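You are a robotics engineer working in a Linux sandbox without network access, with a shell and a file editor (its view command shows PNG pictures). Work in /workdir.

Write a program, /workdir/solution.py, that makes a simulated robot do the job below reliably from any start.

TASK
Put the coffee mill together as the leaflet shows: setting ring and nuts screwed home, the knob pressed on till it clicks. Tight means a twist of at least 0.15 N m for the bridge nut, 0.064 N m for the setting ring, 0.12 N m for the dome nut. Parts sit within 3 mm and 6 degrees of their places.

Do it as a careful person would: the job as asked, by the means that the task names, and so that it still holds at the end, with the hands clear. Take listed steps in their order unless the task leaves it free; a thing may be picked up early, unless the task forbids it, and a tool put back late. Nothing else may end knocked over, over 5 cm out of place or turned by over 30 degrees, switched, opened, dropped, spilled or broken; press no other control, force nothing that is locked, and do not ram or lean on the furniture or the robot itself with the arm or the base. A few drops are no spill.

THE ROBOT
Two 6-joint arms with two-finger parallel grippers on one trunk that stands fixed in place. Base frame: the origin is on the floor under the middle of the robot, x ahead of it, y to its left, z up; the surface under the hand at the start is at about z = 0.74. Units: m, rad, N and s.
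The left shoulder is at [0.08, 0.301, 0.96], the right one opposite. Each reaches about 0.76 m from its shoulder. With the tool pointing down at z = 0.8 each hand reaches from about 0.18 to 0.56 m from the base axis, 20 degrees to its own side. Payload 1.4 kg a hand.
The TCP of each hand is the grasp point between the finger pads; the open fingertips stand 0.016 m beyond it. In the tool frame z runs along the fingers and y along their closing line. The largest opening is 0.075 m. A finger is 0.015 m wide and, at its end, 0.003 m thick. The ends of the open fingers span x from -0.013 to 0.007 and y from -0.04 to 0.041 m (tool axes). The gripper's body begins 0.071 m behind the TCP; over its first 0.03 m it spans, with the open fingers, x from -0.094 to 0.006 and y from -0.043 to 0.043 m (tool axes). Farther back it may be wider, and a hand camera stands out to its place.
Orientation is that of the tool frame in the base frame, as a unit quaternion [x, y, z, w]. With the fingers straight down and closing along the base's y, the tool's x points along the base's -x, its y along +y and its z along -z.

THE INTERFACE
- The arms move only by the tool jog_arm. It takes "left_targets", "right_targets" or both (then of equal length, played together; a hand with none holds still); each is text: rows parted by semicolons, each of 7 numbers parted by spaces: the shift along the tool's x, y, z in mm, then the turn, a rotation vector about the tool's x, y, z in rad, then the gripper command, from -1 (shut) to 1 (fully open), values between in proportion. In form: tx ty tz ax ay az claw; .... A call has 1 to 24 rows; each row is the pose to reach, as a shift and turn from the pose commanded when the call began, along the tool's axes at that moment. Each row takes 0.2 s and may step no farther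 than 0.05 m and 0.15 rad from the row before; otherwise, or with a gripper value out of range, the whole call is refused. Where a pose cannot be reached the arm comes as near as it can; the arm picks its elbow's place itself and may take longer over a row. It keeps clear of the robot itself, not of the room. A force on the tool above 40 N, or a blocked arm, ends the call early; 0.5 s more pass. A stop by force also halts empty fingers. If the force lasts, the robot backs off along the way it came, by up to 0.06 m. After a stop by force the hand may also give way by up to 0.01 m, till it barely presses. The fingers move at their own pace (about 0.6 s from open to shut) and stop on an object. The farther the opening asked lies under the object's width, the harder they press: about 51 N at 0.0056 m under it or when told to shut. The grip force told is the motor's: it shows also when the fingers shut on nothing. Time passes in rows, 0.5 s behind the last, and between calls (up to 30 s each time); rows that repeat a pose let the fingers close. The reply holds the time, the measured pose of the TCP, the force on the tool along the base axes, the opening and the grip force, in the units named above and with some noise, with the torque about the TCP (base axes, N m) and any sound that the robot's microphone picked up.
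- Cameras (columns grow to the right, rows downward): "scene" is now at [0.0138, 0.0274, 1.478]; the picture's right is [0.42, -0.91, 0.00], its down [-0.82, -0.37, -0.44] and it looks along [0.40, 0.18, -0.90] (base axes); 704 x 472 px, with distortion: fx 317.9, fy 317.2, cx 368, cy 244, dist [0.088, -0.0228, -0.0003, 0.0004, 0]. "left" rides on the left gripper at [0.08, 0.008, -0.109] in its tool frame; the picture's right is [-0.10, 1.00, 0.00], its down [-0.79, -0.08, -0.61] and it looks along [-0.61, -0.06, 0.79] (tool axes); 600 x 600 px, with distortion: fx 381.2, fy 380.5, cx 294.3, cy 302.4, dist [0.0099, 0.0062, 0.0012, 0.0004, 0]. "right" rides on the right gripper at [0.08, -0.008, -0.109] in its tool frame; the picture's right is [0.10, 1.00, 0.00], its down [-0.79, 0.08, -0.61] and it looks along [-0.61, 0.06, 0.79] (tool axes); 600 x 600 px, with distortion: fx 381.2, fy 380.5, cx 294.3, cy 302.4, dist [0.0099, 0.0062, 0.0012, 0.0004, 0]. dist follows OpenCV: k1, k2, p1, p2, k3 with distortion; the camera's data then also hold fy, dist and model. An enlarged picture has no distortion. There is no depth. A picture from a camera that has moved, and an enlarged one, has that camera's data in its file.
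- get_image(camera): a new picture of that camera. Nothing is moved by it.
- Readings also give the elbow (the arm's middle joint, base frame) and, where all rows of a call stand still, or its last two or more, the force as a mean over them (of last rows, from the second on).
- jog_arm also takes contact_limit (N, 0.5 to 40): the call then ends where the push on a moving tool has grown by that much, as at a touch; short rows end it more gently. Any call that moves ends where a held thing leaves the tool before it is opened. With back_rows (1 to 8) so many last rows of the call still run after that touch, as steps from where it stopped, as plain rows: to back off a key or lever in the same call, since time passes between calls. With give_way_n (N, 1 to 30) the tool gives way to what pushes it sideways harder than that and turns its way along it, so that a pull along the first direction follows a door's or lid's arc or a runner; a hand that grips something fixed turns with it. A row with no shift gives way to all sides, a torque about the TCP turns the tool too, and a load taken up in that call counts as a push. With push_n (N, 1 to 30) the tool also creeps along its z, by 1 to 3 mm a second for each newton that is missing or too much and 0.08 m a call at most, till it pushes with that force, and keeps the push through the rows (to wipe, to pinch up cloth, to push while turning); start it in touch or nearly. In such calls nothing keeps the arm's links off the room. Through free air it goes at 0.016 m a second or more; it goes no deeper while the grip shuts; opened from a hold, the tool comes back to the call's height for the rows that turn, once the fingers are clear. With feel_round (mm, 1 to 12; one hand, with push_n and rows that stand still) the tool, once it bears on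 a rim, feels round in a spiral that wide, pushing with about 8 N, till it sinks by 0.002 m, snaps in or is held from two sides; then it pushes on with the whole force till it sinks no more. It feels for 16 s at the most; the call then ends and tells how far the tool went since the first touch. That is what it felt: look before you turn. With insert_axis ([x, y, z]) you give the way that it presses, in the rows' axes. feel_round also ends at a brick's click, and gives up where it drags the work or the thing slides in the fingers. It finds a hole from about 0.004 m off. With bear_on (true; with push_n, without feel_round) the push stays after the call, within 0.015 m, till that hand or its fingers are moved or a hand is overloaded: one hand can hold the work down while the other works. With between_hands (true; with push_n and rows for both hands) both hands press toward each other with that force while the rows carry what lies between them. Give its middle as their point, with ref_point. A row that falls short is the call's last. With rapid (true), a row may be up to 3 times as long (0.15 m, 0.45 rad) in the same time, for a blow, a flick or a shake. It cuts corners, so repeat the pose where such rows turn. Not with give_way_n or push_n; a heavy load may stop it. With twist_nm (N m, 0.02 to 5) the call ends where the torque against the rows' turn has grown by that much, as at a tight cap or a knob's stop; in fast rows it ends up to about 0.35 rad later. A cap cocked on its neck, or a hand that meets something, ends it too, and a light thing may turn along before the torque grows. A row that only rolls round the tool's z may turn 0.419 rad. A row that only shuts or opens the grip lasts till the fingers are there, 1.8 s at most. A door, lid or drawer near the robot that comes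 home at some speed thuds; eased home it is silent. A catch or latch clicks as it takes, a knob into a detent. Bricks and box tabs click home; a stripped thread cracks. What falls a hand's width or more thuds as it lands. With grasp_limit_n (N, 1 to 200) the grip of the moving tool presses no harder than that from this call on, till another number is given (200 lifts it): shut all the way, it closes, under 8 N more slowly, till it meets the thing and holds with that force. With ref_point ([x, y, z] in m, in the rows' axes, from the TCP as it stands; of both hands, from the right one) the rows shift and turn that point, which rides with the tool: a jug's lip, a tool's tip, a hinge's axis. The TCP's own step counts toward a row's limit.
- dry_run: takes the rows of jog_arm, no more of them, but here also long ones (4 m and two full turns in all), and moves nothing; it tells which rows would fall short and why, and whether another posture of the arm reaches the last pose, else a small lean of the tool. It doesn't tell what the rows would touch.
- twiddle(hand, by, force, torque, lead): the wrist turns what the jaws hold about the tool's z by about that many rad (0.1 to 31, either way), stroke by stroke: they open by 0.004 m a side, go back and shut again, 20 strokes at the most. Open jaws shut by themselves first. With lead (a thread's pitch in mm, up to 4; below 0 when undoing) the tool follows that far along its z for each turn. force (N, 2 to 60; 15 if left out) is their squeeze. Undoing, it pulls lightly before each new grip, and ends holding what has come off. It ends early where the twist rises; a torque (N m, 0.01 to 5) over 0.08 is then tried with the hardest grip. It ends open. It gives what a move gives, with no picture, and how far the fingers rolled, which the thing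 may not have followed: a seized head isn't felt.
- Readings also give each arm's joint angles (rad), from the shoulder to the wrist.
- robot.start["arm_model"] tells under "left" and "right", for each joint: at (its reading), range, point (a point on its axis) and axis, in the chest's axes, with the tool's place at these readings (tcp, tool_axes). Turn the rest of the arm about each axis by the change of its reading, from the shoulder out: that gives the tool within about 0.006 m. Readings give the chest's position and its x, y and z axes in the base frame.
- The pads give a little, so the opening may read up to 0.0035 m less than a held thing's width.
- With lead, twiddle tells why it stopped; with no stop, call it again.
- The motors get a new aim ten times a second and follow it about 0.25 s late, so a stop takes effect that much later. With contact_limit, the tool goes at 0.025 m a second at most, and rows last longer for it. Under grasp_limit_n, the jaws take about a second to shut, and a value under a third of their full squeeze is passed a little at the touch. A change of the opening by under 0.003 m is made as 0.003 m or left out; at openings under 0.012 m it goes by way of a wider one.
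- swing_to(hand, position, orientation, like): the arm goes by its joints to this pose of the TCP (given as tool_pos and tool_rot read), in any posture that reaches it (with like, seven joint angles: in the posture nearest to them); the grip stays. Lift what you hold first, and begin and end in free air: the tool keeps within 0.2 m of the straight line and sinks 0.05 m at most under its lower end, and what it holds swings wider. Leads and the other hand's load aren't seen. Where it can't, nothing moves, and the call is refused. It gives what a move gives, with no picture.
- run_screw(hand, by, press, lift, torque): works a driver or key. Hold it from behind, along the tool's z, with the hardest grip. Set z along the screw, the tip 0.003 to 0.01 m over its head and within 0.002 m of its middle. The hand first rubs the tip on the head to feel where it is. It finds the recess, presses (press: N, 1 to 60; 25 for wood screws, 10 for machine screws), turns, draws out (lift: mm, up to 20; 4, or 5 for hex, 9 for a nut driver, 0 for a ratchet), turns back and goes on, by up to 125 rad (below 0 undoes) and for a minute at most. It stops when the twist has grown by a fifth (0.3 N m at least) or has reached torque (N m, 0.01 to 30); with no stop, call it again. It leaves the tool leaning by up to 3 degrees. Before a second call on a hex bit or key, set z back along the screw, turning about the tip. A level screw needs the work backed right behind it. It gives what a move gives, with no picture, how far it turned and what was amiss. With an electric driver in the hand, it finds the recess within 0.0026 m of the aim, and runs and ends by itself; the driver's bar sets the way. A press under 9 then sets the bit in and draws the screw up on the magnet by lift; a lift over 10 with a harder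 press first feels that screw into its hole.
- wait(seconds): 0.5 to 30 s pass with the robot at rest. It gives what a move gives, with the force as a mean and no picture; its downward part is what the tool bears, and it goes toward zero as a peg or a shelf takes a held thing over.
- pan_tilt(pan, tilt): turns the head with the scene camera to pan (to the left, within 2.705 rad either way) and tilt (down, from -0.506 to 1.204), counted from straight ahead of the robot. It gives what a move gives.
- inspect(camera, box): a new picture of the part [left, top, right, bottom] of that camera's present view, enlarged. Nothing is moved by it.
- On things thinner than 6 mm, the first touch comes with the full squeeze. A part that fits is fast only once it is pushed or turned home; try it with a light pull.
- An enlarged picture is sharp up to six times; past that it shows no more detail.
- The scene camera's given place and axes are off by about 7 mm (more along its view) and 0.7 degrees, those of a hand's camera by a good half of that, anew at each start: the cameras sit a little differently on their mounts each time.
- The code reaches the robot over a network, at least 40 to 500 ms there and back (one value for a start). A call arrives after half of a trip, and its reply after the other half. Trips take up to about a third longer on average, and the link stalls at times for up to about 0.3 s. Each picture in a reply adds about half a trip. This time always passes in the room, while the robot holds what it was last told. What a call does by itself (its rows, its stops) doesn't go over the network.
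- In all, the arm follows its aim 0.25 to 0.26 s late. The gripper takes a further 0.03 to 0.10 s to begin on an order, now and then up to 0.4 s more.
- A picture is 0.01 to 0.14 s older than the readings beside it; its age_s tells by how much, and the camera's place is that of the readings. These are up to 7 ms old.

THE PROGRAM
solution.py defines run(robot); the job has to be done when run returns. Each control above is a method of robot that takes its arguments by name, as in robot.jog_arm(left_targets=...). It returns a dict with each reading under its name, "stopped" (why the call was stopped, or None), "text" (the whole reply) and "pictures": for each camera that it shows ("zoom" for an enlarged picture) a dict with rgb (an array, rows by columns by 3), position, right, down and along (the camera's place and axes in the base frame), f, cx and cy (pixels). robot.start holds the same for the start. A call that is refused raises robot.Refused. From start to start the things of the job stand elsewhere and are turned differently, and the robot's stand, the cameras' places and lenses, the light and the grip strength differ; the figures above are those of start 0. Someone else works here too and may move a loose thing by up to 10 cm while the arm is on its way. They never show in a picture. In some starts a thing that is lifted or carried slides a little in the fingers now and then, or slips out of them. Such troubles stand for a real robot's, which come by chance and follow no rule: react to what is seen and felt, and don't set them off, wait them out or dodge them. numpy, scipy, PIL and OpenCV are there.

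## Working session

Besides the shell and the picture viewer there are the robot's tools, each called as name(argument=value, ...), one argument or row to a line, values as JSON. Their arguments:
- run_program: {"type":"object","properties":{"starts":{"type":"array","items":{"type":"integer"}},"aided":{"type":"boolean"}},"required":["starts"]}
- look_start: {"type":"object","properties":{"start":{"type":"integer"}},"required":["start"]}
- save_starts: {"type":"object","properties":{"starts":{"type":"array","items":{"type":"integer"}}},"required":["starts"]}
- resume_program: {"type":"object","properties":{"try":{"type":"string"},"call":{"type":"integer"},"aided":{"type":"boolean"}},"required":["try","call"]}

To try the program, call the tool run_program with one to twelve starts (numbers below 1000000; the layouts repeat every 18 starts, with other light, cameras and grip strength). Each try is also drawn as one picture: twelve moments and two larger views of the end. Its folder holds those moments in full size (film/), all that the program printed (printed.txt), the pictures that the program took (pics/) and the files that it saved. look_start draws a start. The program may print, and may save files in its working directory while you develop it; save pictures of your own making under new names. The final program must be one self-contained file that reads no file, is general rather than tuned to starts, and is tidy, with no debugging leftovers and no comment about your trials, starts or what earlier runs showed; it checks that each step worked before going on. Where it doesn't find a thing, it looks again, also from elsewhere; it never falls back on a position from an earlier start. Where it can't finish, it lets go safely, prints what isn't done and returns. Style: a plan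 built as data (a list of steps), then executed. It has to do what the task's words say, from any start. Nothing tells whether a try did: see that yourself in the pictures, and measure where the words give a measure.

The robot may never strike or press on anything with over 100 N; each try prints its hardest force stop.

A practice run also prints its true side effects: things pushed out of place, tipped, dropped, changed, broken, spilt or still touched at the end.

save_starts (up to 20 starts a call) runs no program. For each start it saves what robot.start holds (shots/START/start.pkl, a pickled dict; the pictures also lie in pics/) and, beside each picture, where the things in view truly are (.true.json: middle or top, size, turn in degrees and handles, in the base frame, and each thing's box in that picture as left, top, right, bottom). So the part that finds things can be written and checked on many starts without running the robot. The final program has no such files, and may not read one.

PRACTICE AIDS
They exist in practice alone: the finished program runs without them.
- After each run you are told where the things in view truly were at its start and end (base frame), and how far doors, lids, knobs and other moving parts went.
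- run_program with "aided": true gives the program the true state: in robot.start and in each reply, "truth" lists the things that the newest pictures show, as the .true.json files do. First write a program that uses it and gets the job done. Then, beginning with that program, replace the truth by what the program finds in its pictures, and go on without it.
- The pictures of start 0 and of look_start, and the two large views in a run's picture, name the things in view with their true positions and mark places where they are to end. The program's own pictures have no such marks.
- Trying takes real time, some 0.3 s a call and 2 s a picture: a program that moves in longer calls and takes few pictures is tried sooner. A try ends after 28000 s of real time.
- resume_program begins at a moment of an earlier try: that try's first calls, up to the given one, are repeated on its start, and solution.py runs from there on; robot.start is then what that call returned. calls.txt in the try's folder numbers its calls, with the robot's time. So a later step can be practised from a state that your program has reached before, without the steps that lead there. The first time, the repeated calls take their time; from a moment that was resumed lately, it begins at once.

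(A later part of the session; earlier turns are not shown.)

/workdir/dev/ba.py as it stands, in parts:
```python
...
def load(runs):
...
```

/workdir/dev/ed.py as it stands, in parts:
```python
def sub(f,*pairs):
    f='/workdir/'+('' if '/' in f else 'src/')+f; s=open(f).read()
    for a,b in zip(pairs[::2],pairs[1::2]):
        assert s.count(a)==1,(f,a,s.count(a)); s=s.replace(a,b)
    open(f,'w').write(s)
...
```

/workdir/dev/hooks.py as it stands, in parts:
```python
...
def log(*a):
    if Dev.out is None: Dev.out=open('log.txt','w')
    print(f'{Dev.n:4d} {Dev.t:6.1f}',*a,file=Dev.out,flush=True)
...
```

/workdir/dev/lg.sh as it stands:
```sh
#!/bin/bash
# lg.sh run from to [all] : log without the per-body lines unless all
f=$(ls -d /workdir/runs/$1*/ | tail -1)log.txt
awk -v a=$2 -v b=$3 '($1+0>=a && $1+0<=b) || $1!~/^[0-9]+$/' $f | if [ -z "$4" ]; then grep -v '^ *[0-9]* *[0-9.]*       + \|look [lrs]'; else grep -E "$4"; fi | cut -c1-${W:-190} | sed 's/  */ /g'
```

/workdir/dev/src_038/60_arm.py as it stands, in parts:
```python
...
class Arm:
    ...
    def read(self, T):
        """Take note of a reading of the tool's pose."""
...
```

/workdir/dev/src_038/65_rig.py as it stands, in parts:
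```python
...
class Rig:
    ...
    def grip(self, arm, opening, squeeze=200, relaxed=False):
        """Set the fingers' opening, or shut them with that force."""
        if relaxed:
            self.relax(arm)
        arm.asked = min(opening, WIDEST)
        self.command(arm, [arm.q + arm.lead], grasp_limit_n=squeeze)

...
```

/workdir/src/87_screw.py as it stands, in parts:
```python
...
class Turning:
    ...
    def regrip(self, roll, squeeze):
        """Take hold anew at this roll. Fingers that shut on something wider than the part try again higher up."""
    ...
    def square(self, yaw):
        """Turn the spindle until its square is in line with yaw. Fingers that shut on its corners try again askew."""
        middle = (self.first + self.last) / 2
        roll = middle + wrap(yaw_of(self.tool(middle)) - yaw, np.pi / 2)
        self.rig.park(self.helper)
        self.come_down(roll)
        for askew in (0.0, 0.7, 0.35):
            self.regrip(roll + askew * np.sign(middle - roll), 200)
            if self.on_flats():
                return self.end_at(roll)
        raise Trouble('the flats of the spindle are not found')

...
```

```bash
cd /workdir && cat > dev/ring8.py <<'E'
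import re,glob,sys,pickle,numpy as np
w=lambda a:int((a+180)%360-180)
for run in sorted(glob.glob('runs/%s*'%sys.argv[1])):
    L=open(run+'/log.txt').read().splitlines(); b={int(l.split()[3]):int(l.split()[0]) for l in L if ' STEP ' in l}
    if 16 not in b: continue
    calls={c['n']:c for c in pickle.load(open(run+'/calls.pkl','rb')) if 'reply' in c}
    n0=[int(l.split()[0]) for l in L if ' OVER ' in l and int(l.split()[0])>b[12]][0]; rel={}; sp={}
    for n,c in calls.items():
        T=c['reply'].get('truth') or []; a=[x for x in T if x['name']=='setting ring']; o=[x for x in T if x['name']=='burr spindle']
        if n>=n0-2 and a and o: rel[n]=w(o[0]['yaw']-a[0]['yaw']); sp[n]=o[0]['yaw']
    r0=rel[min(rel)]; ns=[n for n in rel if b[13]<n]
    out=[]; 
    for p,n in zip(ns,ns[1:]):
        if abs(w(sp[n]-sp[p]))>5 and n<b[15]:
            bef=np.mean([w(rel[m]-r0) for m in ns if p-4<=m<=p]); aft=np.mean([w(rel[m]-r0) for m in ns if n<=m<=n+4])
            out.append(f'{n}: sp{w(sp[n]-sp[p]):+d} ring {bef:.1f}->{aft:.1f}')
    print(run[-3:],'; '.join(out[:4]),'| end',np.mean([w(rel[m]-r0) for m in ns[-30:]]).round(1))
E
python3 dev/ring8.py '03[78]'
```

```text
154 973: sp+28 ring 0.0->-3.0 | end -2.9
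155 1207: sp-40 ring 0.2->1.0 | end 0.0
158 1022: sp+10 ring -1.0->-0.2 | end -0.5
160 893: sp-29 ring 0.0->0.0 | end 0.0
161 1114: sp+38 ring 0.2->0.0 | end 0.4
162 1105: sp-19 ring 1.0->1.0 | end 1.0
163 944: sp-7 ring 0.0->-1.0 | end -0.1
164 1183: sp-8 ring -6.0->-6.0 | end -6.1
167 1310: sp-18 ring 1.0->1.0; 1311: sp-39 ring 1.0->1.0 | end 1.0
174  | end -1.0
181 908: sp-15 ring -1.0->-1.0 | end -0.4
183 993: sp+18 ring 0.0->0.0 | end -0.0
184 1150: sp+28 ring 0.0->-1.6 | end -1.0
185 1021: sp+30 ring 0.0->-2.4 | end -2.0
187 944: sp-22 ring 1.0->1.0 | end 1.0
188 959: sp+10 ring 1.0->0.2; 960: sp-40 ring 1.0->0.0 | end 0.0
189 1550: sp-39 ring 0.0->0.8 | end 0.0
191 1150: sp-40 ring 0.0->0.0 | end 0.0
193 1117: sp+21 ring 0.0->-1.2 | end -1.5
195 922: sp-7 ring 1.0->1.8; 923: sp-39 ring 1.0->2.0 | end 1.1
211 1670: sp+20 ring 1.0->0.0 | end -0.5
```

```bash
cd /workdir && ls runs/038*start185; grep -n "squeeze" src/*.py | head -20; tail -5 runs/038*start185/printed.txt
```

```text
calls.pkl
calls.txt
ck
film
film.png
log.txt
ov
pics
printed.txt
snap
solution.py
src/65_rig.py:133:    def grip(self, arm, opening, squeeze=200, relaxed=False):
src/65_rig.py:138:        self.command(arm, [arm.q + arm.lead], grasp_limit_n=squeeze)
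src/87_screw.py:66:    def regrip(self, roll, squeeze):
src/87_screw.py:76:            rig.grip(arm, 0.0, squeeze)
src/87_screw.py:151:        self.squeeze = 200 if self.backward else 0.3 / self.width
src/87_screw.py:241:            self.regrip(self.first, self.squeeze)
1366 ALL DONE; troubles 6
1369 cpu 227 t 2139.2
```

```bash
cd /workdir && python3 - <<'E'
exec(open('/workdir/dev/ed.py').read())
sub('87_screw.py', '''    def regrip(self, roll, squeeze):
''', '''    def regrip(self, roll, *squeezes):
''', '''            rig.grip(arm, 0.0, squeeze)
            if arm.opening < self.width - 0.0045:''', '''            for squeeze in squeezes:
                rig.grip(arm, 0.0, squeeze)
            if arm.opening < self.width - 0.0045:''',
'''        """Turn the spindle until its square is in line with yaw. Fingers that shut on its corners try again askew."""''',
'''        """Turn the spindle until its square is in line with yaw. Fingers that shut on its corners try again askew.

        They shut gently at first, as a jerk would loosen the setting ring."""''',
"np.sign(middle - roll), 200)", "np.sign(middle - roll), 6, 200)")
E
grep -n "regrip" dev/hooks.py dev/mock.py | head; cat src/72_search.py src/78_finder.py
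```

```text
dev/hooks.py:130:wrap_log(Screwing,'regrip',lambda s,r,*a: log('OVER',np.array(s.mill.offset(s.step)),[t for k in(s.body.kind,'spindle','case') for t in [[(round(x['centre'][2]*1e3),x['yaw']) for x in Dev.truth.get(k,[])]]]))
dev/mock.py:20:_rg=Turning.regrip
dev/mock.py:21:def regrip(s,*a): Dev.width=s.width-.001; _rg(s,*a)
dev/mock.py:22:Turning.regrip=Screwing.regrip=regrip
# ---------------------------------------------------------------- finding things in a picture

# The materials' colours (see hues) less that of the table, and how much they vary.
COLOURS = {'table': ((0, 0, 0), (0.035, 0.04, 0.25)), 'pine': ((-0.11, -0.02, 0.1), (0.03, 0.04, 0.25)),
           'paper': ((-0.21, -0.31, 0.25), (0.05, 0.06, 0.25)), 'black': ((-0.2, -0.33, -0.75), (0.06, 0.08, 0.35)),
           'brass': ((0.12, 0.7, -0.4), (0.13, 0.27, 0.5)), 'copper': ((0.32, 0.27, -0.3), (0.1, 0.15, 0.4)),
           'oak': ((0.08, 0.08, -0.55), (0.05, 0.07, 0.33)), 'red': ((0.67, -0.26, -0.64), (0.14, 0.08, 0.35)),
           'steel': ((-0.13, -0.2, -0.1), (0.1, 0.15, 0.5)), 'walnut': ((0.14, -0.02, -0.95), (0.1, 0.15, 0.45))}
# The part of the room in which things are looked for: least and greatest x and y.
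WORKPLACE = np.array([(0.13, -0.55), (0.74, 0.8)])


def hues(rgb):
    """The logarithms of red over green, of green over blue, and of green."""
    return cv2.transform(np.log(rgb.astype(np.float32) + 6), np.array([(1.0, -1, 0), (0, 1, -1), (0, 1, 0)]))


def density(colours, material):
    mean, deviations = np.float32(COLOURS[material])
    return np.exp(-0.5 * (((colours - mean) / deviations) ** 2).sum(-1)) / deviations.prod()


class Palette:
    """A small copy of a view: how much each pixel looks like each material, and which pixels are not yet explained."""

    def __init__(self, world, view, blinds):
        self.world, self.view = world, view
        zoom = view.f * max(-view.T[2, 2], 0.5) / (view.T[2, 3] - TABLE)
        self.scale = min(1.0, 500 / zoom)
        self.zoom = zoom * self.scale
        small = cv2.resize(view.rgb, None, fx=self.scale, fy=self.scale, interpolation=cv2.INTER_AREA)
        self.free = cv2.erode(np.uint8(small.any(-1)), np.ones((3, 3)))
        self.cover(blinds + [(body.shape, body.T) for body in world.known() if body.kind not in BOARDS])
        colours = hues(small)
        colours -= self.cast(colours) if self.free.any() else 0
        densities = {material: density(colours, material) for material in COLOURS}
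        wood = densities['table'] + densities['pine']
        self.likeness = {material: d / (wood + d * (material != 'pine') + 3) for material, d in densities.items()}
        top = cv2.morphologyEx(np.uint8(wood > 150), cv2.MORPH_OPEN, np.ones((9, 9)))
        if top.any():
            cv2.fillConvexPoly(top, cv2.convexHull(cv2.findNonZero(top)), 1)
            self.free &= cv2.dilate(top, np.ones((13, 13)))
        ground = view.on_level(np.argwhere(self.free >= 0)[:, ::-1] / self.scale, TABLE).reshape(*self.free.shape, 3)
        self.in_range = (np.abs(ground[..., :2] - WORKPLACE.mean(0)) < np.ptp(WORKPLACE, axis=0) / 2 + 0.03).all(-1)
        self.in_range &= np.linalg.norm(ground - view.T[:3, 3], axis=-1) < view.f / 900
        xx, xy, yy = gradients(np.log(np.float32(small) + 25))
        self.edginess = np.dstack([xx, xy, yy]) * ((xx + yy) / ((xx + yy) ** 2 + 0.13 ** 4))[..., None]

    def cover(self, solids):
        """Nothing else is to be found where these solids show."""
        for shape, T in solids:
            tris = apply(inv(self.view.T) @ T, shape.tris)
            for tri in np.clip(self.view.pixels(tris[tris[..., 2].min(1) > 0.005]) * self.scale, -5000, 5000):
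                cv2.fillConvexPoly(self.free, np.int32(np.rint(tri)), 0)

    def cast(self, colours):
        """The table's colour in this light."""
        rows, columns = (each[::7] for each in np.nonzero(self.free))
        ground = self.view.on_level(np.c_[columns, rows] / self.scale, TABLE)
        outward = (np.abs(ground[:, :2] - WORKPLACE.mean(0)) / np.ptp(WORKPLACE, axis=0)).max(1)
        middle = np.argsort(outward)[:max((outward < 0.5).sum() // 2, 50)]
        seen = colours[rows[middle], columns[middle]]
        pine = 0.02 + 0.96 * (self.world.floor(ground[middle]) > TABLE) if all(self.world[b].known for b in BOARDS) else 0.5
        return max((np.median(seen, 0) + (redder, 0, 0) for redder in np.arange(-0.04, 0.14, 0.01)), key=lambda cast:
                   np.log(pine * density(seen - cast, 'pine') + (1 - pine) * density(seen - cast, 'table') + 30).sum())

    def likely_pixels(self, body):
        """Where a body's colours gather and, unless it is large, edges run all ways."""
        shape = body.shape

        def gathered(values):
            return cv2.GaussianBlur(np.float32(values), (0, 0), np.sqrt(shape.area.sum()) * self.zoom / 6.5)

        score = gathered(self.free * np.max([self.likeness[material] for material in set(shape.paint)], 0))
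        if body.kind not in FACING:
            xx, xy, yy = gathered(self.edginess * cv2.erode(self.free, np.ones((5, 5)))[..., None]).transpose(2, 0, 1)
            score = (score + 0.05) * (xx + yy - np.hypot(xx - yy, 2 * xy)) * self.in_range
        spots = [at for at in summits(score, 4 if shape.radius > 0.07 else 8) if score[at] > score.max() / 20]
        if body.kind in BOARDS:
            spots = sorted(spots[:2], key=lambda at: at[1], reverse=body.kind == 'right board')[:1]
        return (np.reshape(spots, (-1, 2))[:, ::-1] + 0.5) / self.scale - 0.5

    def tint(self, shape, T):
        """How well the picture's colours go with a shape at T, from 0 to 1."""
        points, which = apply(T, shape.skin[0]), shape.skin[1]
        facing = np.maximum((unit(self.view.T[:3, 3] - points) * (shape.normals[which] @ T[:3, :3].T)).sum(1), 0)
        pixels = self.view.project(points)
        columns, rows = np.clip((pixels + 0.5) * self.scale, 0, np.array(self.free.shape[::-1]) - 1).astype(int).T
        like = sum(self.likeness[material][rows, columns] * (shape.paint[which] == material) for material in set(shape.paint))
        shown = facing * self.view.within(pixels) * self.free[rows, columns]
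        return float(like @ shown / max(shown.sum(), 0.6 * facing.sum()))


@dataclasses.dataclass
class Rest:
    """A way in which a shape may lie; by how much its height and tilt may differ from that, and how unusual it is."""
    shape: Shape
    middle: np.ndarray
    turn: np.ndarray
    rise: float
    tilt: float
    odd: float

    @property
    def T(self):
        return shift(*self.middle) @ self.turn @ shift(*-self.shape.centre)

    def doubt(self, aside):
        return about_point(apply(self.turn, self.shape.centre), (aside, aside, self.rise), (self.tilt, self.tilt, 0.2))


Find = collections.namedtuple('Find', 'merit fit rest')


class Search:
    """Finds things in a view. Colour suggests where to look; the outline tells what lies there, and how."""

    def __init__(self, eyes, view, by_colour=True):
        self.eyes, self.world, self.view, self.blinds = eyes, eyes.world, view, eyes.blinds(view)
        self.palette = Palette(self.world, view, self.blinds) if by_colour else None

    def tint(self, shape, T):
        return self.palette.tint(shape, T) if self.palette else 1.0

    def off_fixtures(self, point):
        """How far a point is from the pegs and rests on the boards, seen from above."""
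        boards = [self.world[name] for name in BOARDS if self.world[name].known]
        return min((np.hypot(*(apply(board.T, board.cloud) - point).T[:2]).min() for board in boards), default=1.0)

    def rests(self, body, pixel):
        """The ways in which a body may lie with its middle at a pixel."""
        world, view, shape = self.world, self.view, body.shape
        spot = view.on_level(pixel, TABLE + BOARD / 2 + min(shape.centre[2], 0.02))
        ring = level(circle(shape.radius + 0.004, 16), 0) * (shape.radius < 0.1)
        floors = world.floor(spot + ring)
        downhill = (floors.max() - floors) @ ring
        spot = view.on_level(pixel, TABLE + BOARD + REST + shape.centre[2])
        raised = body.kind in ON_RESTS and self.off_fixtures(spot) < 0.6 * shape.radius
        for T, leaning, odd in postures(body.kind, downhill):
            height = -apply(T, shape.corners - shape.centre)[:, 2].min()
            floor = TABLE if leaning else world.floor(view.on_level([pixel], TABLE + BOARD + height))[0] + REST * raised
            tilt = 0.12 if norm(downhill) or abs(T[2, 2]) < 0.9 else 0.04 if body.kind in ON_RESTS else 0.01
            yield Rest(shape, view.on_level(pixel, floor + height), T, 0.005 if norm(downhill) else 0.0007, tilt, odd)

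    def propped(self, rest, pixel):
        """The ways in which a rest may be tipped by something under one side."""
        radius = rest.shape.radius
        middle, most = self.view.on_level(pixel, rest.middle[2] + 0.005), min(0.02 / radius, 0.5)
        return [Rest(rest.shape, middle, turn(*way * most * share, spin) @ rest.turn, 0.005, 0.1, rest.odd + 0.05)
                for way in circle(1, 8) for share in (0.5, 1) for spin in (-0.08, 0, 0.08)]

    def guesses(self, body, pixel, reach, rests=None):
        """Each rest near a pixel, slid to where its outline lies best on the picture's edges, with a score."""
        view, shape, found = self.view, body.shape, []
        rests = rests or list(self.rests(body, pixel))
        size = shape.radius * view.f / max(apply(inv(view.T), rests[0].middle)[2], 0.05)
        scale = min(1.0, (36 if shape.radius > 0.05 else 22) / size)
        edges = EdgeMap(view, pixel - 2 * size, pixel + 2 * size, scale)
        span = int(reach * size * scale) + 1
        for rest in rests:
            trace = Trace(view, shape, inv(view.T) @ rest.T, (), 60)
            if len(trace.points) > 15:
                score = edges.slide(trace.pixels, trace.normals, (span, span))
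                at = np.unravel_index(score.argmax(), score.shape)
                rest.middle = view.on_level(pixel + (np.array(at[::-1]) - span) / scale, rest.middle[2])
                found.append((score[at] + 0.3 * min(self.tint(shape, rest.T), 0.6) - rest.odd, rest, 1.6 / scale))
        return sorted(found, key=first, reverse=True)

    def credit(self, body, fit, odd, others):
        """What a fit is worth as a find: less if its colours are wrong, if little of it shows, or if nothing can be there."""
        shape, T, shown = body.shape, self.view.T @ fit.T, 1.0
        middle = apply(T, shape.centre)
        if fit.quality and body.kind not in FACING:
            shown = min(share_shown(self.view, shape, fit.T, others) / 0.6, fit.crosswise() / 0.17, 1.0)
            odd += 0.6 * max(fit.lopsided() - 0.15, 0) + 0.1 * sum(norm(middle - spot) < 0.02 for spot in body.missed_at)
            odd += 0.2 * (body.kind not in (*ON_RESTS, 'bush') and self.off_fixtures(middle) < 0.005)
        return (fit.merit() - odd) * shown * min(1.0, 0.25 + 5 * shape.radius + 1.6 * self.tint(shape, T))

    def best(self, body, pixels):
        """The best find of a body near any of the pixels."""
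        view, shape, belief, camera = self.view, body.shape, self.world.belief, self.eyes.camera(self.view)
        others, axes = self.eyes.in_the_way(view, body, self.blinds), twice(view.T[:3, :3].T)

        def fitted(rest, start, width):
            frame = belief.fixed(rest.T).seen_from(camera)
            fit = Fit(view, shape, start, frame.T, axes @ rest.doubt(0.02) @ axes.T + belief.doubt(frame), others, width)
            return Find(self.credit(body, fit, rest.odd, others), fit, rest)

        def refined(finds):
            best = max(finds, key=first, default=Find(0.0, None, None))
            if best.merit < 0.2:
                return best
            starts, width = likely_starts(view, best.fit.trace, axes @ best.rest.doubt(0.1 * shape.radius) @ axes.T / 6)
            return max([best] + [fitted(best.rest, start, width) for start in starts], key=first)

        rough = sorted((guess for pixel in pixels for guess in self.guesses(body, pixel, 0.8)[:1]), key=first, reverse=True)
        finds = [fitted(rest, inv(view.T) @ rest.T, width) for score, near, _ in rough[:3] if score > rough[0][0] - 0.15
                 for _, rest, width in self.guesses(body, view.project(near.middle), 0.25)[:6]]
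        best = refined(finds)
        if 0.2 < best.merit < 0.5 and body.kind not in (*FACING, 'case'):
            pixel = view.pixels(apply(best.fit.T, shape.centre))
            propped = self.guesses(body, pixel, 0.25, self.propped(best.rest, pixel))[:4]
            best = max(best, refined([fitted(rest, inv(view.T) @ rest.T, width) for _, rest, width in propped]), key=first)
        return best

    def find(self, body):
        """Look for a body all over the view. Learn its pose if it is there, and keep a doubtful find as a hint."""
        find = self.best(body, self.palette.likely_pixels(body))
        if find.merit > (0.36 if body.shape.radius > 0.04 else 0.45) + 0.05 * (self.view.camera != 'scene'):
            self.adopt(body, find)
            self.palette.cover([] if body.kind in BOARDS else [(body.shape, body.T)])
        elif find.merit > 0.25:
            body.hints.append((find.merit, find.rest.middle))

    def adopt(self, body, find):
        before = self.world.belief.values.get(body.name, pose())
        body.put(find.rest.T, find.rest.doubt(0.02))
        self.world.belief.learn(body.frame().seen_from(self.eyes.camera(self.view)).J, find.fit.information, find.fit.pull)
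        self.world.keep_above_floor(body)
        if body.kind == 'case':
            askew = yaw_of(inv(body.local) @ before)
            covered = any(other.parent is body for other in self.world.known())
            body.respin(askew - wrap(askew, np.pi / 2 if covered else np.pi))
        self.view.T = self.eyes.camera(self.view).T
# ---------------------------------------------------------------- looking for things

class Lost(Trouble):
    """A body is not where it was thought to be."""

    def __init__(self, body, how):
        super().__init__(f'the {body.name} {how}')
        self.body = body


def table_grid(step):
    return np.array([(*spot, TABLE) for spot in itertools.product(*map(np.arange, *WORKPLACE + step / 2, (step, step)))])


class Finder:
    """Looks for things with the head, and with the hands where the head does not see them."""

    def __init__(self, rig, eyes):
        self.rig, self.eyes, self.world = rig, eyes, rig.world

    def missing(self):
        """The things that are not known, in the order in which they are best looked for."""
        return sorted((body for body in self.world.bodies.values() if not body.known), key=lambda body: -body.shape.radius)

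    def search(self, view):
        """Learn from all that is known in a view, forget what should show in it and does not, and look for the rest."""
        fits, blinds = self.eyes.take_in(view), self.eyes.blinds(view)
        for body in self.world.known(*fits):
            if not body.parent and body.kind not in FACING:
                body.known = share_shown(view, body.shape, inv(view.T) @ body.T, self.eyes.in_the_way(view, body, blinds)) < 0.8
        search = Search(self.eyes, view)
        for body in self.missing():
            if body.kind not in FACING or body.kind in BOARDS and view.camera == 'scene':
                search.find(body)

    def survey(self):
        """Look over the whole table with the head."""
        rig, eyes, leaflet = self.rig, self.eyes, self.world['leaflet']
        for arm in self.world.arms.values():
            rig.park(arm)
        rig.call('pan_tilt', pan=0.15, tilt=1.05)
        whole = eyes.picture('scene')
        if not (leaflet.known and eyes.measure(whole, leaflet, eyes.blinds(whole)).good):
            leaflet.known = False
            Search(eyes, whole).find(leaflet)
        self.search(eyes.mosaic(table_grid(0.02)))

    def view_of(self, arm, point, distance, azimuths=ALL_ROUND, slants=(0.1, 0.4, 0.65, 0.9)):
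        """Move a hand so that its camera looks at a point from one of these sides. Returns its picture, or None."""
        world = self.world
        solids = [(body.shape, body.T) for body in world.known() if norm(apply(body.T, body.shape.centre) - point) > 0.03]
        cameras = [shift(*point) @ turn(z=azimuth) @ turn(y=slant) @ shift(z=distance) @ DOWN @ turn(z=roll - np.pi / 2)
                   for azimuth in azimuths for slant in slants for roll in (-0.4, 0, 0.4)]
        cameras = [T for T in cameras if not hidden(apply(inv(T), [point]), [(s, inv(T) @ at) for s, at in solids], 0.02)[0]]
        if not cameras:
            return None
        grip = types.SimpleNamespace(tool=inv(arm.mount), opening=WIDEST, width=WIDEST, back=-0.02, cost=0.0)
        holds = Holds(world, arm, Station(cameras, 0 * UP), [grip], world.obstacles(arm, arms=False))
        if (at := holds.best()) is None:
            return None
        self.rig.park(world.other(arm))
        self.rig.travel(arm, arm.solve(holds.tools[at]), WIDEST)
        return self.eyes.picture(arm.hand)

    def seek(self, body):
        """Find a body: from the head, then with a hand where there is a hint of it or the head cannot see, then all over."""
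        world, eyes = self.world, self.eyes
        body.hints = [(0.4, body.T[:3, 3])] if body.name in world.belief.values else []
        if not body.known:
            self.survey()
        if body.known:
            return
        head, spots = inv(eyes.whole['scene'].told), table_grid(0.015)
        solids = [(PLATE, head)] + [(other.shape, head @ other.T) for other in world.known() if other.kind not in FACING]
        likely = (0.05 + hidden(apply(head, spots), solids) * (world.elbow_room(spots) > 0.012)) * (world.inland(spots) > -0.05)
        near, unseen = cKDTree(spots).query_ball_point(spots, 0.12), np.ones(len(spots))
        for _ in range(12):
            wanted = unseen * (likely + sum(200 * (merit - 0.25) ** 2 * (np.hypot(*(spots - at).T[:2]) < 0.025)
                                            for merit, at in body.hints))
            k = np.argmax([wanted[each].sum() for each in near])
            spot = np.average(spots[near[k]], 0, wanted[near[k]] ** 2)
            unseen *= np.interp(np.linalg.norm(spots - spot, axis=1), (0.05, 0.12, 0.16), (0.01, 0.15, 1))
            arm = min(world.arms.values(), key=lambda arm: norm(foot(arm.hand) - spot) + bool(arm.load))
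            if not world.other(arm).load and (view := self.view_of(arm, spot + UP * 0.015, 0.25)):
                self.search(view)
            if body.known:
                return
        raise Trouble(f'the {body.name} is nowhere to be seen')

    def confirm(self, arm, body):
        """Look closely at a body with a hand that is over it. Tells whether it lies about as was thought."""
        eyes, before = self.eyes, body.T
        wide = eyes.picture(arm.hand)
        seen = body in eyes.take_in(wide)
        view = eyes.picture(arm.hand, apply(body.T, body.shape.corners), 200)
        fit = eyes.take_in(view).get(body)
        if body.shape.turned and not body.parent and (seen or fit):
            search = Search(eyes, view, by_colour=False)
            find = search.best(body, [view.project(apply(body.T, body.shape.centre))])
            if find.merit > (max(fit.quality + 0.04, 0.5) if fit else 0.42):
                search.adopt(body, find)
            if body.kind in UPENDED:
                eyes.tell_ends(view, body)
        elif not (seen or fit):
            body.known = False
            Search(eyes, wide).find(body)
        if not body.known:
            body.missed_at.append(apply(before, body.shape.centre))
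            raise Lost(body, 'is not where it was')
        body.missed_at.clear()
        moved = gap(*(T @ shift(*body.shape.centre) for T in (stood(body.T, before, body.shape.turned), body.T)))
        return norm(moved[:3]) < 0.007 and abs(moved[2]) < 0.004 and norm(moved[3:]) < 0.1

    def close_up(self, body):
        """Learn better how a body lies, with the nearer hand."""
        middle = apply(body.T, body.shape.centre)
        arm = min(self.world.arms.values(), key=lambda arm: norm(foot(arm.hand) - middle))
        if self.view_of(arm, middle, 0.2):
            self.confirm(arm, body)

    def face_case(self):
        """From above the case looks the same when turned half round. See from the sides where its opening is."""
        eyes, case, votes = self.eyes, self.world['case'], []
        for hand, askew in zip(['right', 'left'] * 3, (0.2, 0.2, 0.5, 0.5, 0.75, 0.75)):
            sides = yaw_of(case.T) + np.add.outer((-np.pi / 2, np.pi / 2), (-askew, askew)).ravel()
            view = self.view_of(self.world.arms[hand], apply(case.T, (0, 0, 0.04)), 0.26, sides, (0.65, 0.8, 0.95, 1.1))
            if view and case not in eyes.take_in(view):
                raise Lost(case, 'is not where it was')
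            if view:
                view = eyes.picture(hand, apply(case.T, case.shape.corners))
                eyes.take_in(view)
                votes.append(preference(view, case.shape, [inv(view.T) @ case.T @ turn(z=half) for half in (0, np.pi)],
                                        eyes.in_the_way(view, case, eyes.blinds(view)), 2 * MM))
            if len(votes) > 1 and abs(sum(votes)) > 0.3:
                return case.respin(np.pi * (sum(votes) < 0))
        raise Trouble('the case does not show its opening')
```

```bash
cd /workdir && cat src/80_hands.py src/45_rest.py; cat dev/raw.py | head -20
```

```text
# ---------------------------------------------------------------- taking up and putting down

ROUGH = (1.2 * MM, 1.2 * MM, 3 * MM, 0.025, 0.025, 0.025)


class Hands:
    """Moves things about, watching them all the way."""

    def __init__(self, rig, eyes):
        self.rig, self.eyes, self.world, self.belief = rig, eyes, rig.world, rig.world.belief
        self.finder = Finder(rig, eyes)

    def approach(self, arm, body, grip, tool):
        """Bring the open hand before a body, to grip it with the tool at this pose. Tells whether that still suits."""
        if body.shape.turned:
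            body.respin(yaw_of(inv(body.T) @ tool @ inv(grip.tool)))
        self.rig.park(self.world.other(arm))
        self.rig.travel(arm, arm.nearest(tool @ shift(z=-grip.back)), grip.opening)
        suits = self.finder.confirm(arm, body)
        if body.shape.turned:
            body.respin(yaw_of(inv(body.T) @ tool @ inv(grip.tool)))
        return suits

    def take(self, arm, body, grip):
        """Close the fingers on a body that lies before them."""
        rig, eyes = self.rig, self.eyes
        for back in (grip.back, grip.back - 0.016):
            rig.glide(arm, body.T @ grip.tool @ shift(z=-back))
            eyes.look(arm, body)
        rig.settle(arm, body.T @ grip.tool @ shift(z=-back), tolerances=ROUGH)
        rig.glide(arm, body.T @ grip.tool @ shift(z=-0.001), pace=0.3)
        eyes.look(arm, body)
        rig.settle(arm, body.T @ grip.tool, tolerances=(1.1 * MM, 1.1 * MM, 0.7 * MM, 0.025, 0.025, 0.025))
        rig.grip(arm, 0.0, 200 if body.kind == 'case' else 40)
        if not -0.0045 < arm.opening - grip.width < 0.003:
            rig.grip(arm, grip.opening)
            rig.glide(arm, arm.T @ shift(z=-grip.back))
            raise Lost(body, 'is not between the fingers')
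        body.hand_to(arm)
        arm.load, arm.grip = body, grip
        body.unsettle((0.3 * MM, 1.5 * MM, 0.3 * MM), (0.04, 0.012, 0.04), grip.place[:3, 3])
        self.between_pads(body, grip)
        if body.kind == 'funnel':
            body.unsettle(0.5 * MM, 0.1, grip.place[:3, 3])

    def between_pads(self, body, grip):
        """The pads centre what they hold, and square up its flat or straight sides."""
        place = self.belief.follow(self.belief.fixed(pose()), body.name) @ grip.place
        axes = place.T[:3, {'knob': [], 'bridge': [2], 'crank': [2]}.get(body.kind, [0, 2])].T
        self.belief.observe(np.vstack([place.J[1], np.cross(axes, (0, 1, 0)) @ place.J[3:]]),
                            -np.r_[place.T[1, 3], axes[:, 1]], [0.25 * MM] + [0.015] * len(axes))

    def watch(self, arm, least=300):
        """Look at what an arm holds and at what is around it. The body may have slid in the fingers, or out."""
        body, eyes = arm.load, self.eyes
        if arm.opening < arm.grip.width * 0.5 - 0.001:
            body.hand_to(None)
            arm.load = None
            raise Lost(body, 'has slipped out of the fingers')
        view = eyes.picture(arm.hand, apply(body.T, body.shape.corners), least)
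        eyes.follow_slide(view, body, arm.grip.place[:3, 3])
        return eyes.take_in(view)

    def lift(self, arm, way):
        self.rig.glide(arm, shift(*way) @ arm.T, pace=0.4)
        arm.load.unsettle(0.2 * MM, 0.015, arm.grip.place[:3, 3])
        self.watch(arm, 200)

    def carry(self, arm, T):
        """Bring the held body to about this pose. Returns the good fits of a look around there."""
        try:
            self.rig.travel(arm, arm.nearest(T @ inv(arm.load.local)))
        finally:
            fits = self.watch(arm, 600)
        return fits

    def hold_at(self, arm, *stations):
        """The station and the pose that are best for a body as an arm holds it. The fingers may have to stop a little short."""
        grips, obstacles = [copy.copy(arm.grip) for _ in range(3)], self.world.obstacles(arm, arms=False)
        for short, grip in enumerate(grips):
            grip.tool, grip.cost = inv(arm.load.local) @ shift(z=-1.5 * short * MM), 2 * short
        options = [Holds(self.world, arm, station, grips, obstacles) for station in stations]
        for holds in sorted(options, key=lambda holds: holds.costs.min()):
            if (at := holds.best()) is not None:
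                return holds.station, holds.station.poses[at[0]]
        raise Trouble(f'the {arm.load.name} cannot be put there as it is held')

    def let_go(self, arm, parent=None, fall=0.0):
        body, grip = arm.load, arm.grip
        body.hand_to(parent)
        arm.load = None
        self.rig.grip(arm, grip.opening)
        body.sink(fall)
        body.unsettle((0.7 * MM, 0.7 * MM, 1.5 * MM), 0.03)
        self.rig.glide(arm, arm.T @ shift(z=-grip.back), pace=0.4)

    def put_down(self, arm, *stations):
        rig, body = self.rig, arm.load
        station, goal = self.hold_at(arm, *stations)
        self.carry(arm, shift(*station.way) @ goal)
        for height, pace in ((0.004, 0.4), (-0.002, 0.15)):
            rig.glide(arm, shift(z=height) @ goal @ inv(body.local), pace=pace)
        self.let_go(arm)
        if goal[2, 2] > 0.99 and body.kind != 'crank':
            body.level_at(goal[2, 3], 0.3 * MM)
        self.finder.confirm(arm, body)

    def set_aside(self, body):
        """Put a body on a free spot, if need be just as it is held."""
        stations = stages(self.world, body)
        arm = body.parent if isinstance(body.parent, Arm) else self.fetch(body, stations[0])
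        as_held = [shift(z=0.004) @ rested(body.shape, T @ body.T) for T in spun(pose(), 12)]
        self.put_down(arm, *stations, *(Station(shift(*spot) @ as_held, cost=20) for spot in free_spots(self.world, body)[0]))

    def fetch(self, body, station):
        """Get hold of a body in a way that will do at the station, changing hands or grips if need be."""
        if isinstance(arm := body.parent, Arm):
            with contextlib.suppress(Trouble):
                if arm.grip.misses < 2 and self.hold_at(arm, station):
                    return arm
            self.set_aside(body)
        changes = 0
        for _ in range(12):
            self.finder.seek(body)
            way = station.way if body.parent else UP * 0.025
            try:
                arm, grip, tool, stop = route(self.world, body, station, CHANGE_OF_GRIP * (1 + changes ** 2))
            except Trouble:
                self.finder.close_up(body)
                raise
            if self.approach(arm, body, grip, tool):
                self.take(arm, body, grip)
                self.lift(arm, way)
                if stop is station:
                    return arm
                self.put_down(arm, stop)
                changes += 1
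        raise Trouble(f'no good hold on the {body.name}')
# ---------------------------------------------------------------- how things lie

# The table's height, a board's thickness, and the height of the rests on a board.
TABLE, BOARD, REST = 0.74, 0.01, 0.009
# Turned things that can lie on their side, and by how much their axis is then off the vertical (degrees).
LYING = {'spindle': 96.8, 'bush': 90, 'bridge nut': 90, 'setting ring': 90, 'dome nut': 88, 'knob': 74, 'ring burr': 90}
UPENDED = ('ring burr', 'funnel', 'bush', 'dome nut')
BOARDS = ('left board', 'right board')
FACING = (*BOARDS, 'leaflet')
ON_RESTS = ('bridge', 'crank', 'thrust washer', 'lock washer')


def spun(T, count):
    """The pose turned about its own z in even steps."""
    return np.array([T @ turn(z=2 * np.pi * k / count) for k in range(count)])


def postures(kind, downhill):
    """The ways in which a thing may rest: its turn, whether it leans off a step, and how unusual that is."""
    shape = SHAPES[kind]
    if not shape.turned:
        return [(T, False, 0.0) for T in spun(pose(), 44) if kind not in FACING or T[0, 1] > 0.6]
    standing = [(pose(), False, 0.0)] + [(turn(x=np.pi), False, 0.04)] * (kind in UPENDED)
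    most = np.arcsin(min(BOARD / shape.high[0] * 1.2, 0.7))
    leaning = [(turn(*np.cross(UP, unit(downhill)) * tilt) @ T, True, odd + 0.03) for T, _, odd in standing
               for tilt in np.linspace(most, 0, 3, endpoint=False) if norm(downhill) and kind != 'spindle']
    sideways = [(T @ turn(y=np.radians(LYING[kind])), False, 0.03)
                for T in spun(pose(), 44 if kind == 'spindle' else 16) if kind in LYING]
    return standing + leaning + sideways
# raw.py COLS SIZE RUN:N[:name] ... : crops of the raw pictures round a body -> /tmp/m.png
exec(open('/workdir/dev/replay.py').read())
cols,size=int(ARGS[0]),int(ARGS[1]); ims=[]; name=None
for a in ARGS[2:]:
    p=a.split(':')
    if len(p)>1: run=glob.glob('/workdir/runs/*start'+p[0])[-1]; name=p[2] if len(p)>2 else None; p=p[1:]
    n=int(p[0]); s=pickle.load(open(f'{run}/snap/{n:04d}.pkl','rb')); v=load_view(run,n,s['camera']); v.T=s['T']; im=(255*(v.rgb/255)**.7).astype(np.uint8)
    c,h=v.size/2,v.size.max()/2
    if name in s['bodies']: sh=SHAPES[name.rstrip(' 12')]; px=v.project(apply(s['bodies'][name],sh.corners)); c,h=(px.min(0)+px.max(0))/2,np.ptp(px,axis=0).max()*.95
    k=size/(2*h); im=cv2.warpAffine(im,np.array([[k,0,size/2-k*c[0]],[0,k,size/2-k*c[1]]]),(size,size),flags=cv2.INTER_CUBIC); cv2.putText(im,f'{run[-3:]} {n}',(2,12),0,.45,(0,0,255),1); ims.append(im)
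ims+=[ims[0]*0]*(-len(ims)%cols); Image.fromarray(np.vstack([np.hstack(ims[i:i+cols]) for i in range(0,len(ims),cols)])).save('/tmp/m.png')
```

```bash
cd /workdir && ls runs/038*start186/pics | sed -n '1,400p' | awk -F_ '$1>=262 && $1<=300' | tr '\n' ' '; W=170 dev/lg.sh runs/038_start186 255 300 'TROUBLE|SLIP|LOST|Lost|STEP' | head; for r in runs/03[5678]*; do grep -h "TROUBLE" $r/log.txt | sed 's/^[0-9 .]*//' | cut -c1-70; done | sort | uniq -c | sort -rn | head -40
```

```text
263_zoom.json 263_zoom.png 266_zoom.json 266_zoom.png 271_left.json 271_left.png 272_zoom.json 272_zoom.png 277_left.json 277_left.png 278_zoom.json 278_zoom.png 280_zoom.json 280_zoom.png 282_zoom.json 282_zoom.png 284_zoom.json 284_zoom.png 289_zoom.json 289_zoom.png      43 TROUBLE swing_to was refused: it found no way there; nothing moved
     33 TROUBLE the left arm was stopped on its way
      9 TROUBLE the bridge nut 2 is not where it was
      8 TROUBLE no free way for the left arm
      7 TROUBLE the dome nut is not where it was
      7 TROUBLE the dome nut is not on the mill
      7 TROUBLE the dome nut does not go on
      6 TROUBLE the lock washer is nowhere to be seen
      6 TROUBLE the lock washer cannot be put there as it is held
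      6 TROUBLE no way to bring the dome nut to its place
      5 TROUBLE the ring burr has slipped out of the fingers
      4 TROUBLE the setting ring does not sit right
      4 TROUBLE the ring burr is nowhere to be seen
      4 TROUBLE the ring burr cannot be put there as it is held
      4 TROUBLE the pin of the crank is not seen
      4 TROUBLE the drawer has slipped out of the fingers
      4 TROUBLE the bush cannot be put there as it is held
      3 TROUBLE the dome nut is not between the fingers
      3 TROUBLE the case is nowhere to be seen
      3 TROUBLE no good hold on the spindle
      2 TROUBLE the setting ring has slipped out of the fingers
      2 TROUBLE the ring burr is not where it was
      2 TROUBLE the right arm was stopped on its way
      2 TROUBLE the lock washer is not between the fingers
      2 TROUBLE the dome nut has slipped out of the fingers
      2 TROUBLE the case is not where it was
      2 TROUBLE the bridge nut 2 is not between the fingers
      2 TROUBLE no way to bring the lock washer to its place
      2 TROUBLE no way to bring the bridge nut 2 to its place
      1 TROUBLE the spindle is not where it was
      1 TROUBLE the spindle has slipped out of the fingers
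      1 TROUBLE the setting ring is tight before it is home
      1 TROUBLE the setting ring does not get tight
      1 TROUBLE the lock washer has slipped out of the fingers
      1 TROUBLE the lock washer does not sit right
      1 TROUBLE the knob does not sit right
      1 TROUBLE the funnel has slipped out of the fingers
      1 TROUBLE the drawer is nowhere to be seen
      1 TROUBLE the drawer cannot be put there as it is held
      1 TROUBLE the dome nut does not sit rightls: cannot access '/workdir/runs/runs/038_start186*/': No such file or directory
```

```bash
cd /workdir && for s in 184 189; do grep -n "pin of the crank" runs/038_start$s/log.txt; done; grep -l "pin of the crank" runs/03[5678]*/log.txt; n=$(grep "pin of the crank" runs/038_start184/log.txt | awk '{print $1}'); awk -v a=$((n-6)) -v b=$((n+10)) '$1>=a && $1<=b' runs/038_start184/log.txt | grep -i "crank\|TROUBLE" | cut -c1-190 | head -40; ls runs/038_start186/pics | tail -30 | tr '\n' ' '
```

```text
3117:1424 2304.1 TROUBLE the pin of the crank is not seen
3532:1868 2801.0 TROUBLE the pin of the crank is not seen
runs/036_start148/log.txt
runs/036_start153/log.txt
runs/038_start184/log.txt
runs/038_start189/log.txt
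1424 2304.1       - crank          n 45 q0.28 s 0.0 mv [-0.   0.   0.1  0.   0.   0.2] err -2.5 -1.6 -0.8 tilt 0.2/0 yaw -14.1
1424 2304.1       - crank          n 37 q0.43 s 0.6 mv [ 0.   0.   0.  -0.  -0.4  3.4] err 13.1 10.2 -0.8 tilt 0.2/0 yaw 14.5
1424 2304.1       - crank          n 61 q0.28 s 1.8 mv [ 0.1 -0.1 -0.1 -0.2 -0.8  6.1] err -11.9 -4.3 -0.8 tilt 0.2/0 yaw -28.4
1424 2304.1       - crank          n105 q0.14 s 2.8 mv [ 0.  -0.  -0.  -0.2 -1.   7.7] err 18.3 18.6 -0.8 tilt 0.2/0 yaw 28.8
1424 2304.1       - crank          n 59 q0.20 s 2.4 mv [ 0.   0.  -0.   0.1  0.9 -7.1] err -21.8 -4.5 -0.8 tilt 0.2/0 yaw -42.8
1424 2304.1       - crank          n141 q0.13 s 0.2 mv [ 0.  -0.  -0.1  0.   0.2 -1.9] err 21.1 28.1 -0.7 tilt 0.2/0 yaw 43.2
1424 2304.1       - crank          n 58 q0.13 s 0.1 mv [-0.   0.  -0.   0.1  0.2 -1.4] err -31.4 -2.3 -0.8 tilt 0.2/0 yaw -57.1
1424 2304.1       - crank          n141 q0.13 s 7.2 mv [ 0.  -0.  -0.  -0.2 -1.6 12.2] err 21.6 37.9 -0.7 tilt 0.2/0 yaw 57.5
1424 2304.1       - crank          n 61 q0.13 s 7.7 mv [ 0.  -0.  -0.  -0.2 -1.6 12.7] err -40.2 2.2 -0.8 tilt 0.2/0 yaw -71.4
1424 2304.1       - crank          n149 q0.08 s 0.4 mv [-0.  -0.  -0.1  0.   0.3 -2.7] err 19.6 47.6 -0.7 tilt 0.2/0 yaw 71.8
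1424 2304.1 CRANK False err 6 3 -1 tilt 0/0 yaw 0
1424 2304.1 TROUBLE the pin of the crank is not seen
1428 2318.5       + crank          n126 q0.77 s 1.3 mv [ 0.2 -0.4 -0.2 -0.1 -0.1 -0.6] err 6.5 3.6 -0.8 tilt 0.2/0 yaw 0.8
1429 2318.5       + crank          n125 q0.76 s 0.1 mv [-0.1  0.   0.   0.   0.1 -0.1] err 6.3 3.5 -0.8 tilt 0.2/0 yaw 0.5
1429 2318.5 CRANK True err 6 3 -1 tilt 0/0 yaw 1
1432 2322.7       + crank          n115 q0.73 s 1.9 mv [-0.1  0.4  0.4  0.2  0.  -0.1] err 6.3 3.5 -0.8 tilt 0.2/0 yaw 0.5
640_zoom.json 640_zoom.png 641_zoom.json 641_zoom.png 642_zoom.json 642_zoom.png 645_left.json 645_left.png 648_left.json 648_left.png 653_right.json 653_right.png 660_left.json 660_left.png 667_right.json 667_right.png 674_left.json 674_left.png 681_right.json 681_right.png 686_right.json 686_right.png 694_left.json 694_left.png 697_left.json 697_left.png 700_left.json 700_left.png 703_left.json 703_left.png 
```

```bash
cd /workdir && cat dev/mont.py; python3 dev/mont.py 3 400 runs/038_start186/pics/{266_zoom,271_left,272_zoom}.png $(ls runs/038_start186/pics/*.png | awk -F'[/_]' '$5>=290 && $5<=330' | head -3); awk '$1>=255 && $1<=300' runs/038_start186/log.txt | grep -v "      [+-] " | cut -c1-150 | head -20
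```

```text
import sys
from PIL import Image, ImageDraw
def mont(files,out,cols=4,size=400):
    ims=[Image.open(f).convert('RGB') for f in files]
    h=int(size*max(i.size[1]/i.size[0] for i in ims)); rows=(len(ims)+cols-1)//cols
    o=Image.new('RGB',(cols*size,rows*h))
    for k,(f,im) in enumerate(zip(files,ims)):
        im=im.resize((size,int(size*im.size[1]/im.size[0])),Image.LANCZOS); ImageDraw.Draw(im).text((3,3),f.split('/')[-1][:-4],fill=(255,255,0))
        o.paste(im,((k%cols)*size,(k//cols)*h))
    o.save(out)
if __name__=='__main__': mont(sys.argv[3:],'/tmp/m.png',int(sys.argv[1]),int(sys.argv[2]))
 255  360.7    look left f1142
 255  360.7 LIFTED ring burr [ 0.2 -0.  -0.2 -0.2  0.8 -0. ] Mz 0.03 F [-0.2  0.  -3.9] lead [ -3. -18. -18.  15.  -4.  -3.] open 0.0431 35.3
 258  380.8    jog_arm {'stopped': 'stopped in row 16 (left hand): the held thing left the tool; the commanded pose is now the measured one', 'heard':
 259  382.0 TROUBLE the left arm was stopped on its way
 259  382.0 TROUBLE the ring burr has slipped out of the fingers
 266  402.0 VIEW left [0.34 0.13 0.81] True [-0.2   0.25  2.26  0.49  0.57 -1.73]
 266  402.0    look left f381
 267  402.0    look left f1142
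 292  416.4    look scene f1600
 292  416.4       ? ring burr m0.17 q0.17 [0.51 0.73 0.75] 0.4s
 292  416.4 MISSING ['ring burr']
 296  440.3 VIEW left [0.35 0.13 0.75] True [-0.39  0.24  2.15  0.63  0.33 -1.34]
 296  440.3    look left f381
 296  440.3       ? ring burr m0.13 q0.25 [0.17 0.12 0.76] 0.4s
 296  440.3 MISSING ['ring burr']
 300  453.0 VIEW left [0.29 0.55 0.76] True [ 0.92  0.35  1.96  0.77 -0.01  1.37]
 300  453.0    look left f381
 300  453.0       ? ring burr m0.34 q0.55 [0.25 0.54 0.75] 0.5s
 300  453.0 MISSING ['ring burr']
```

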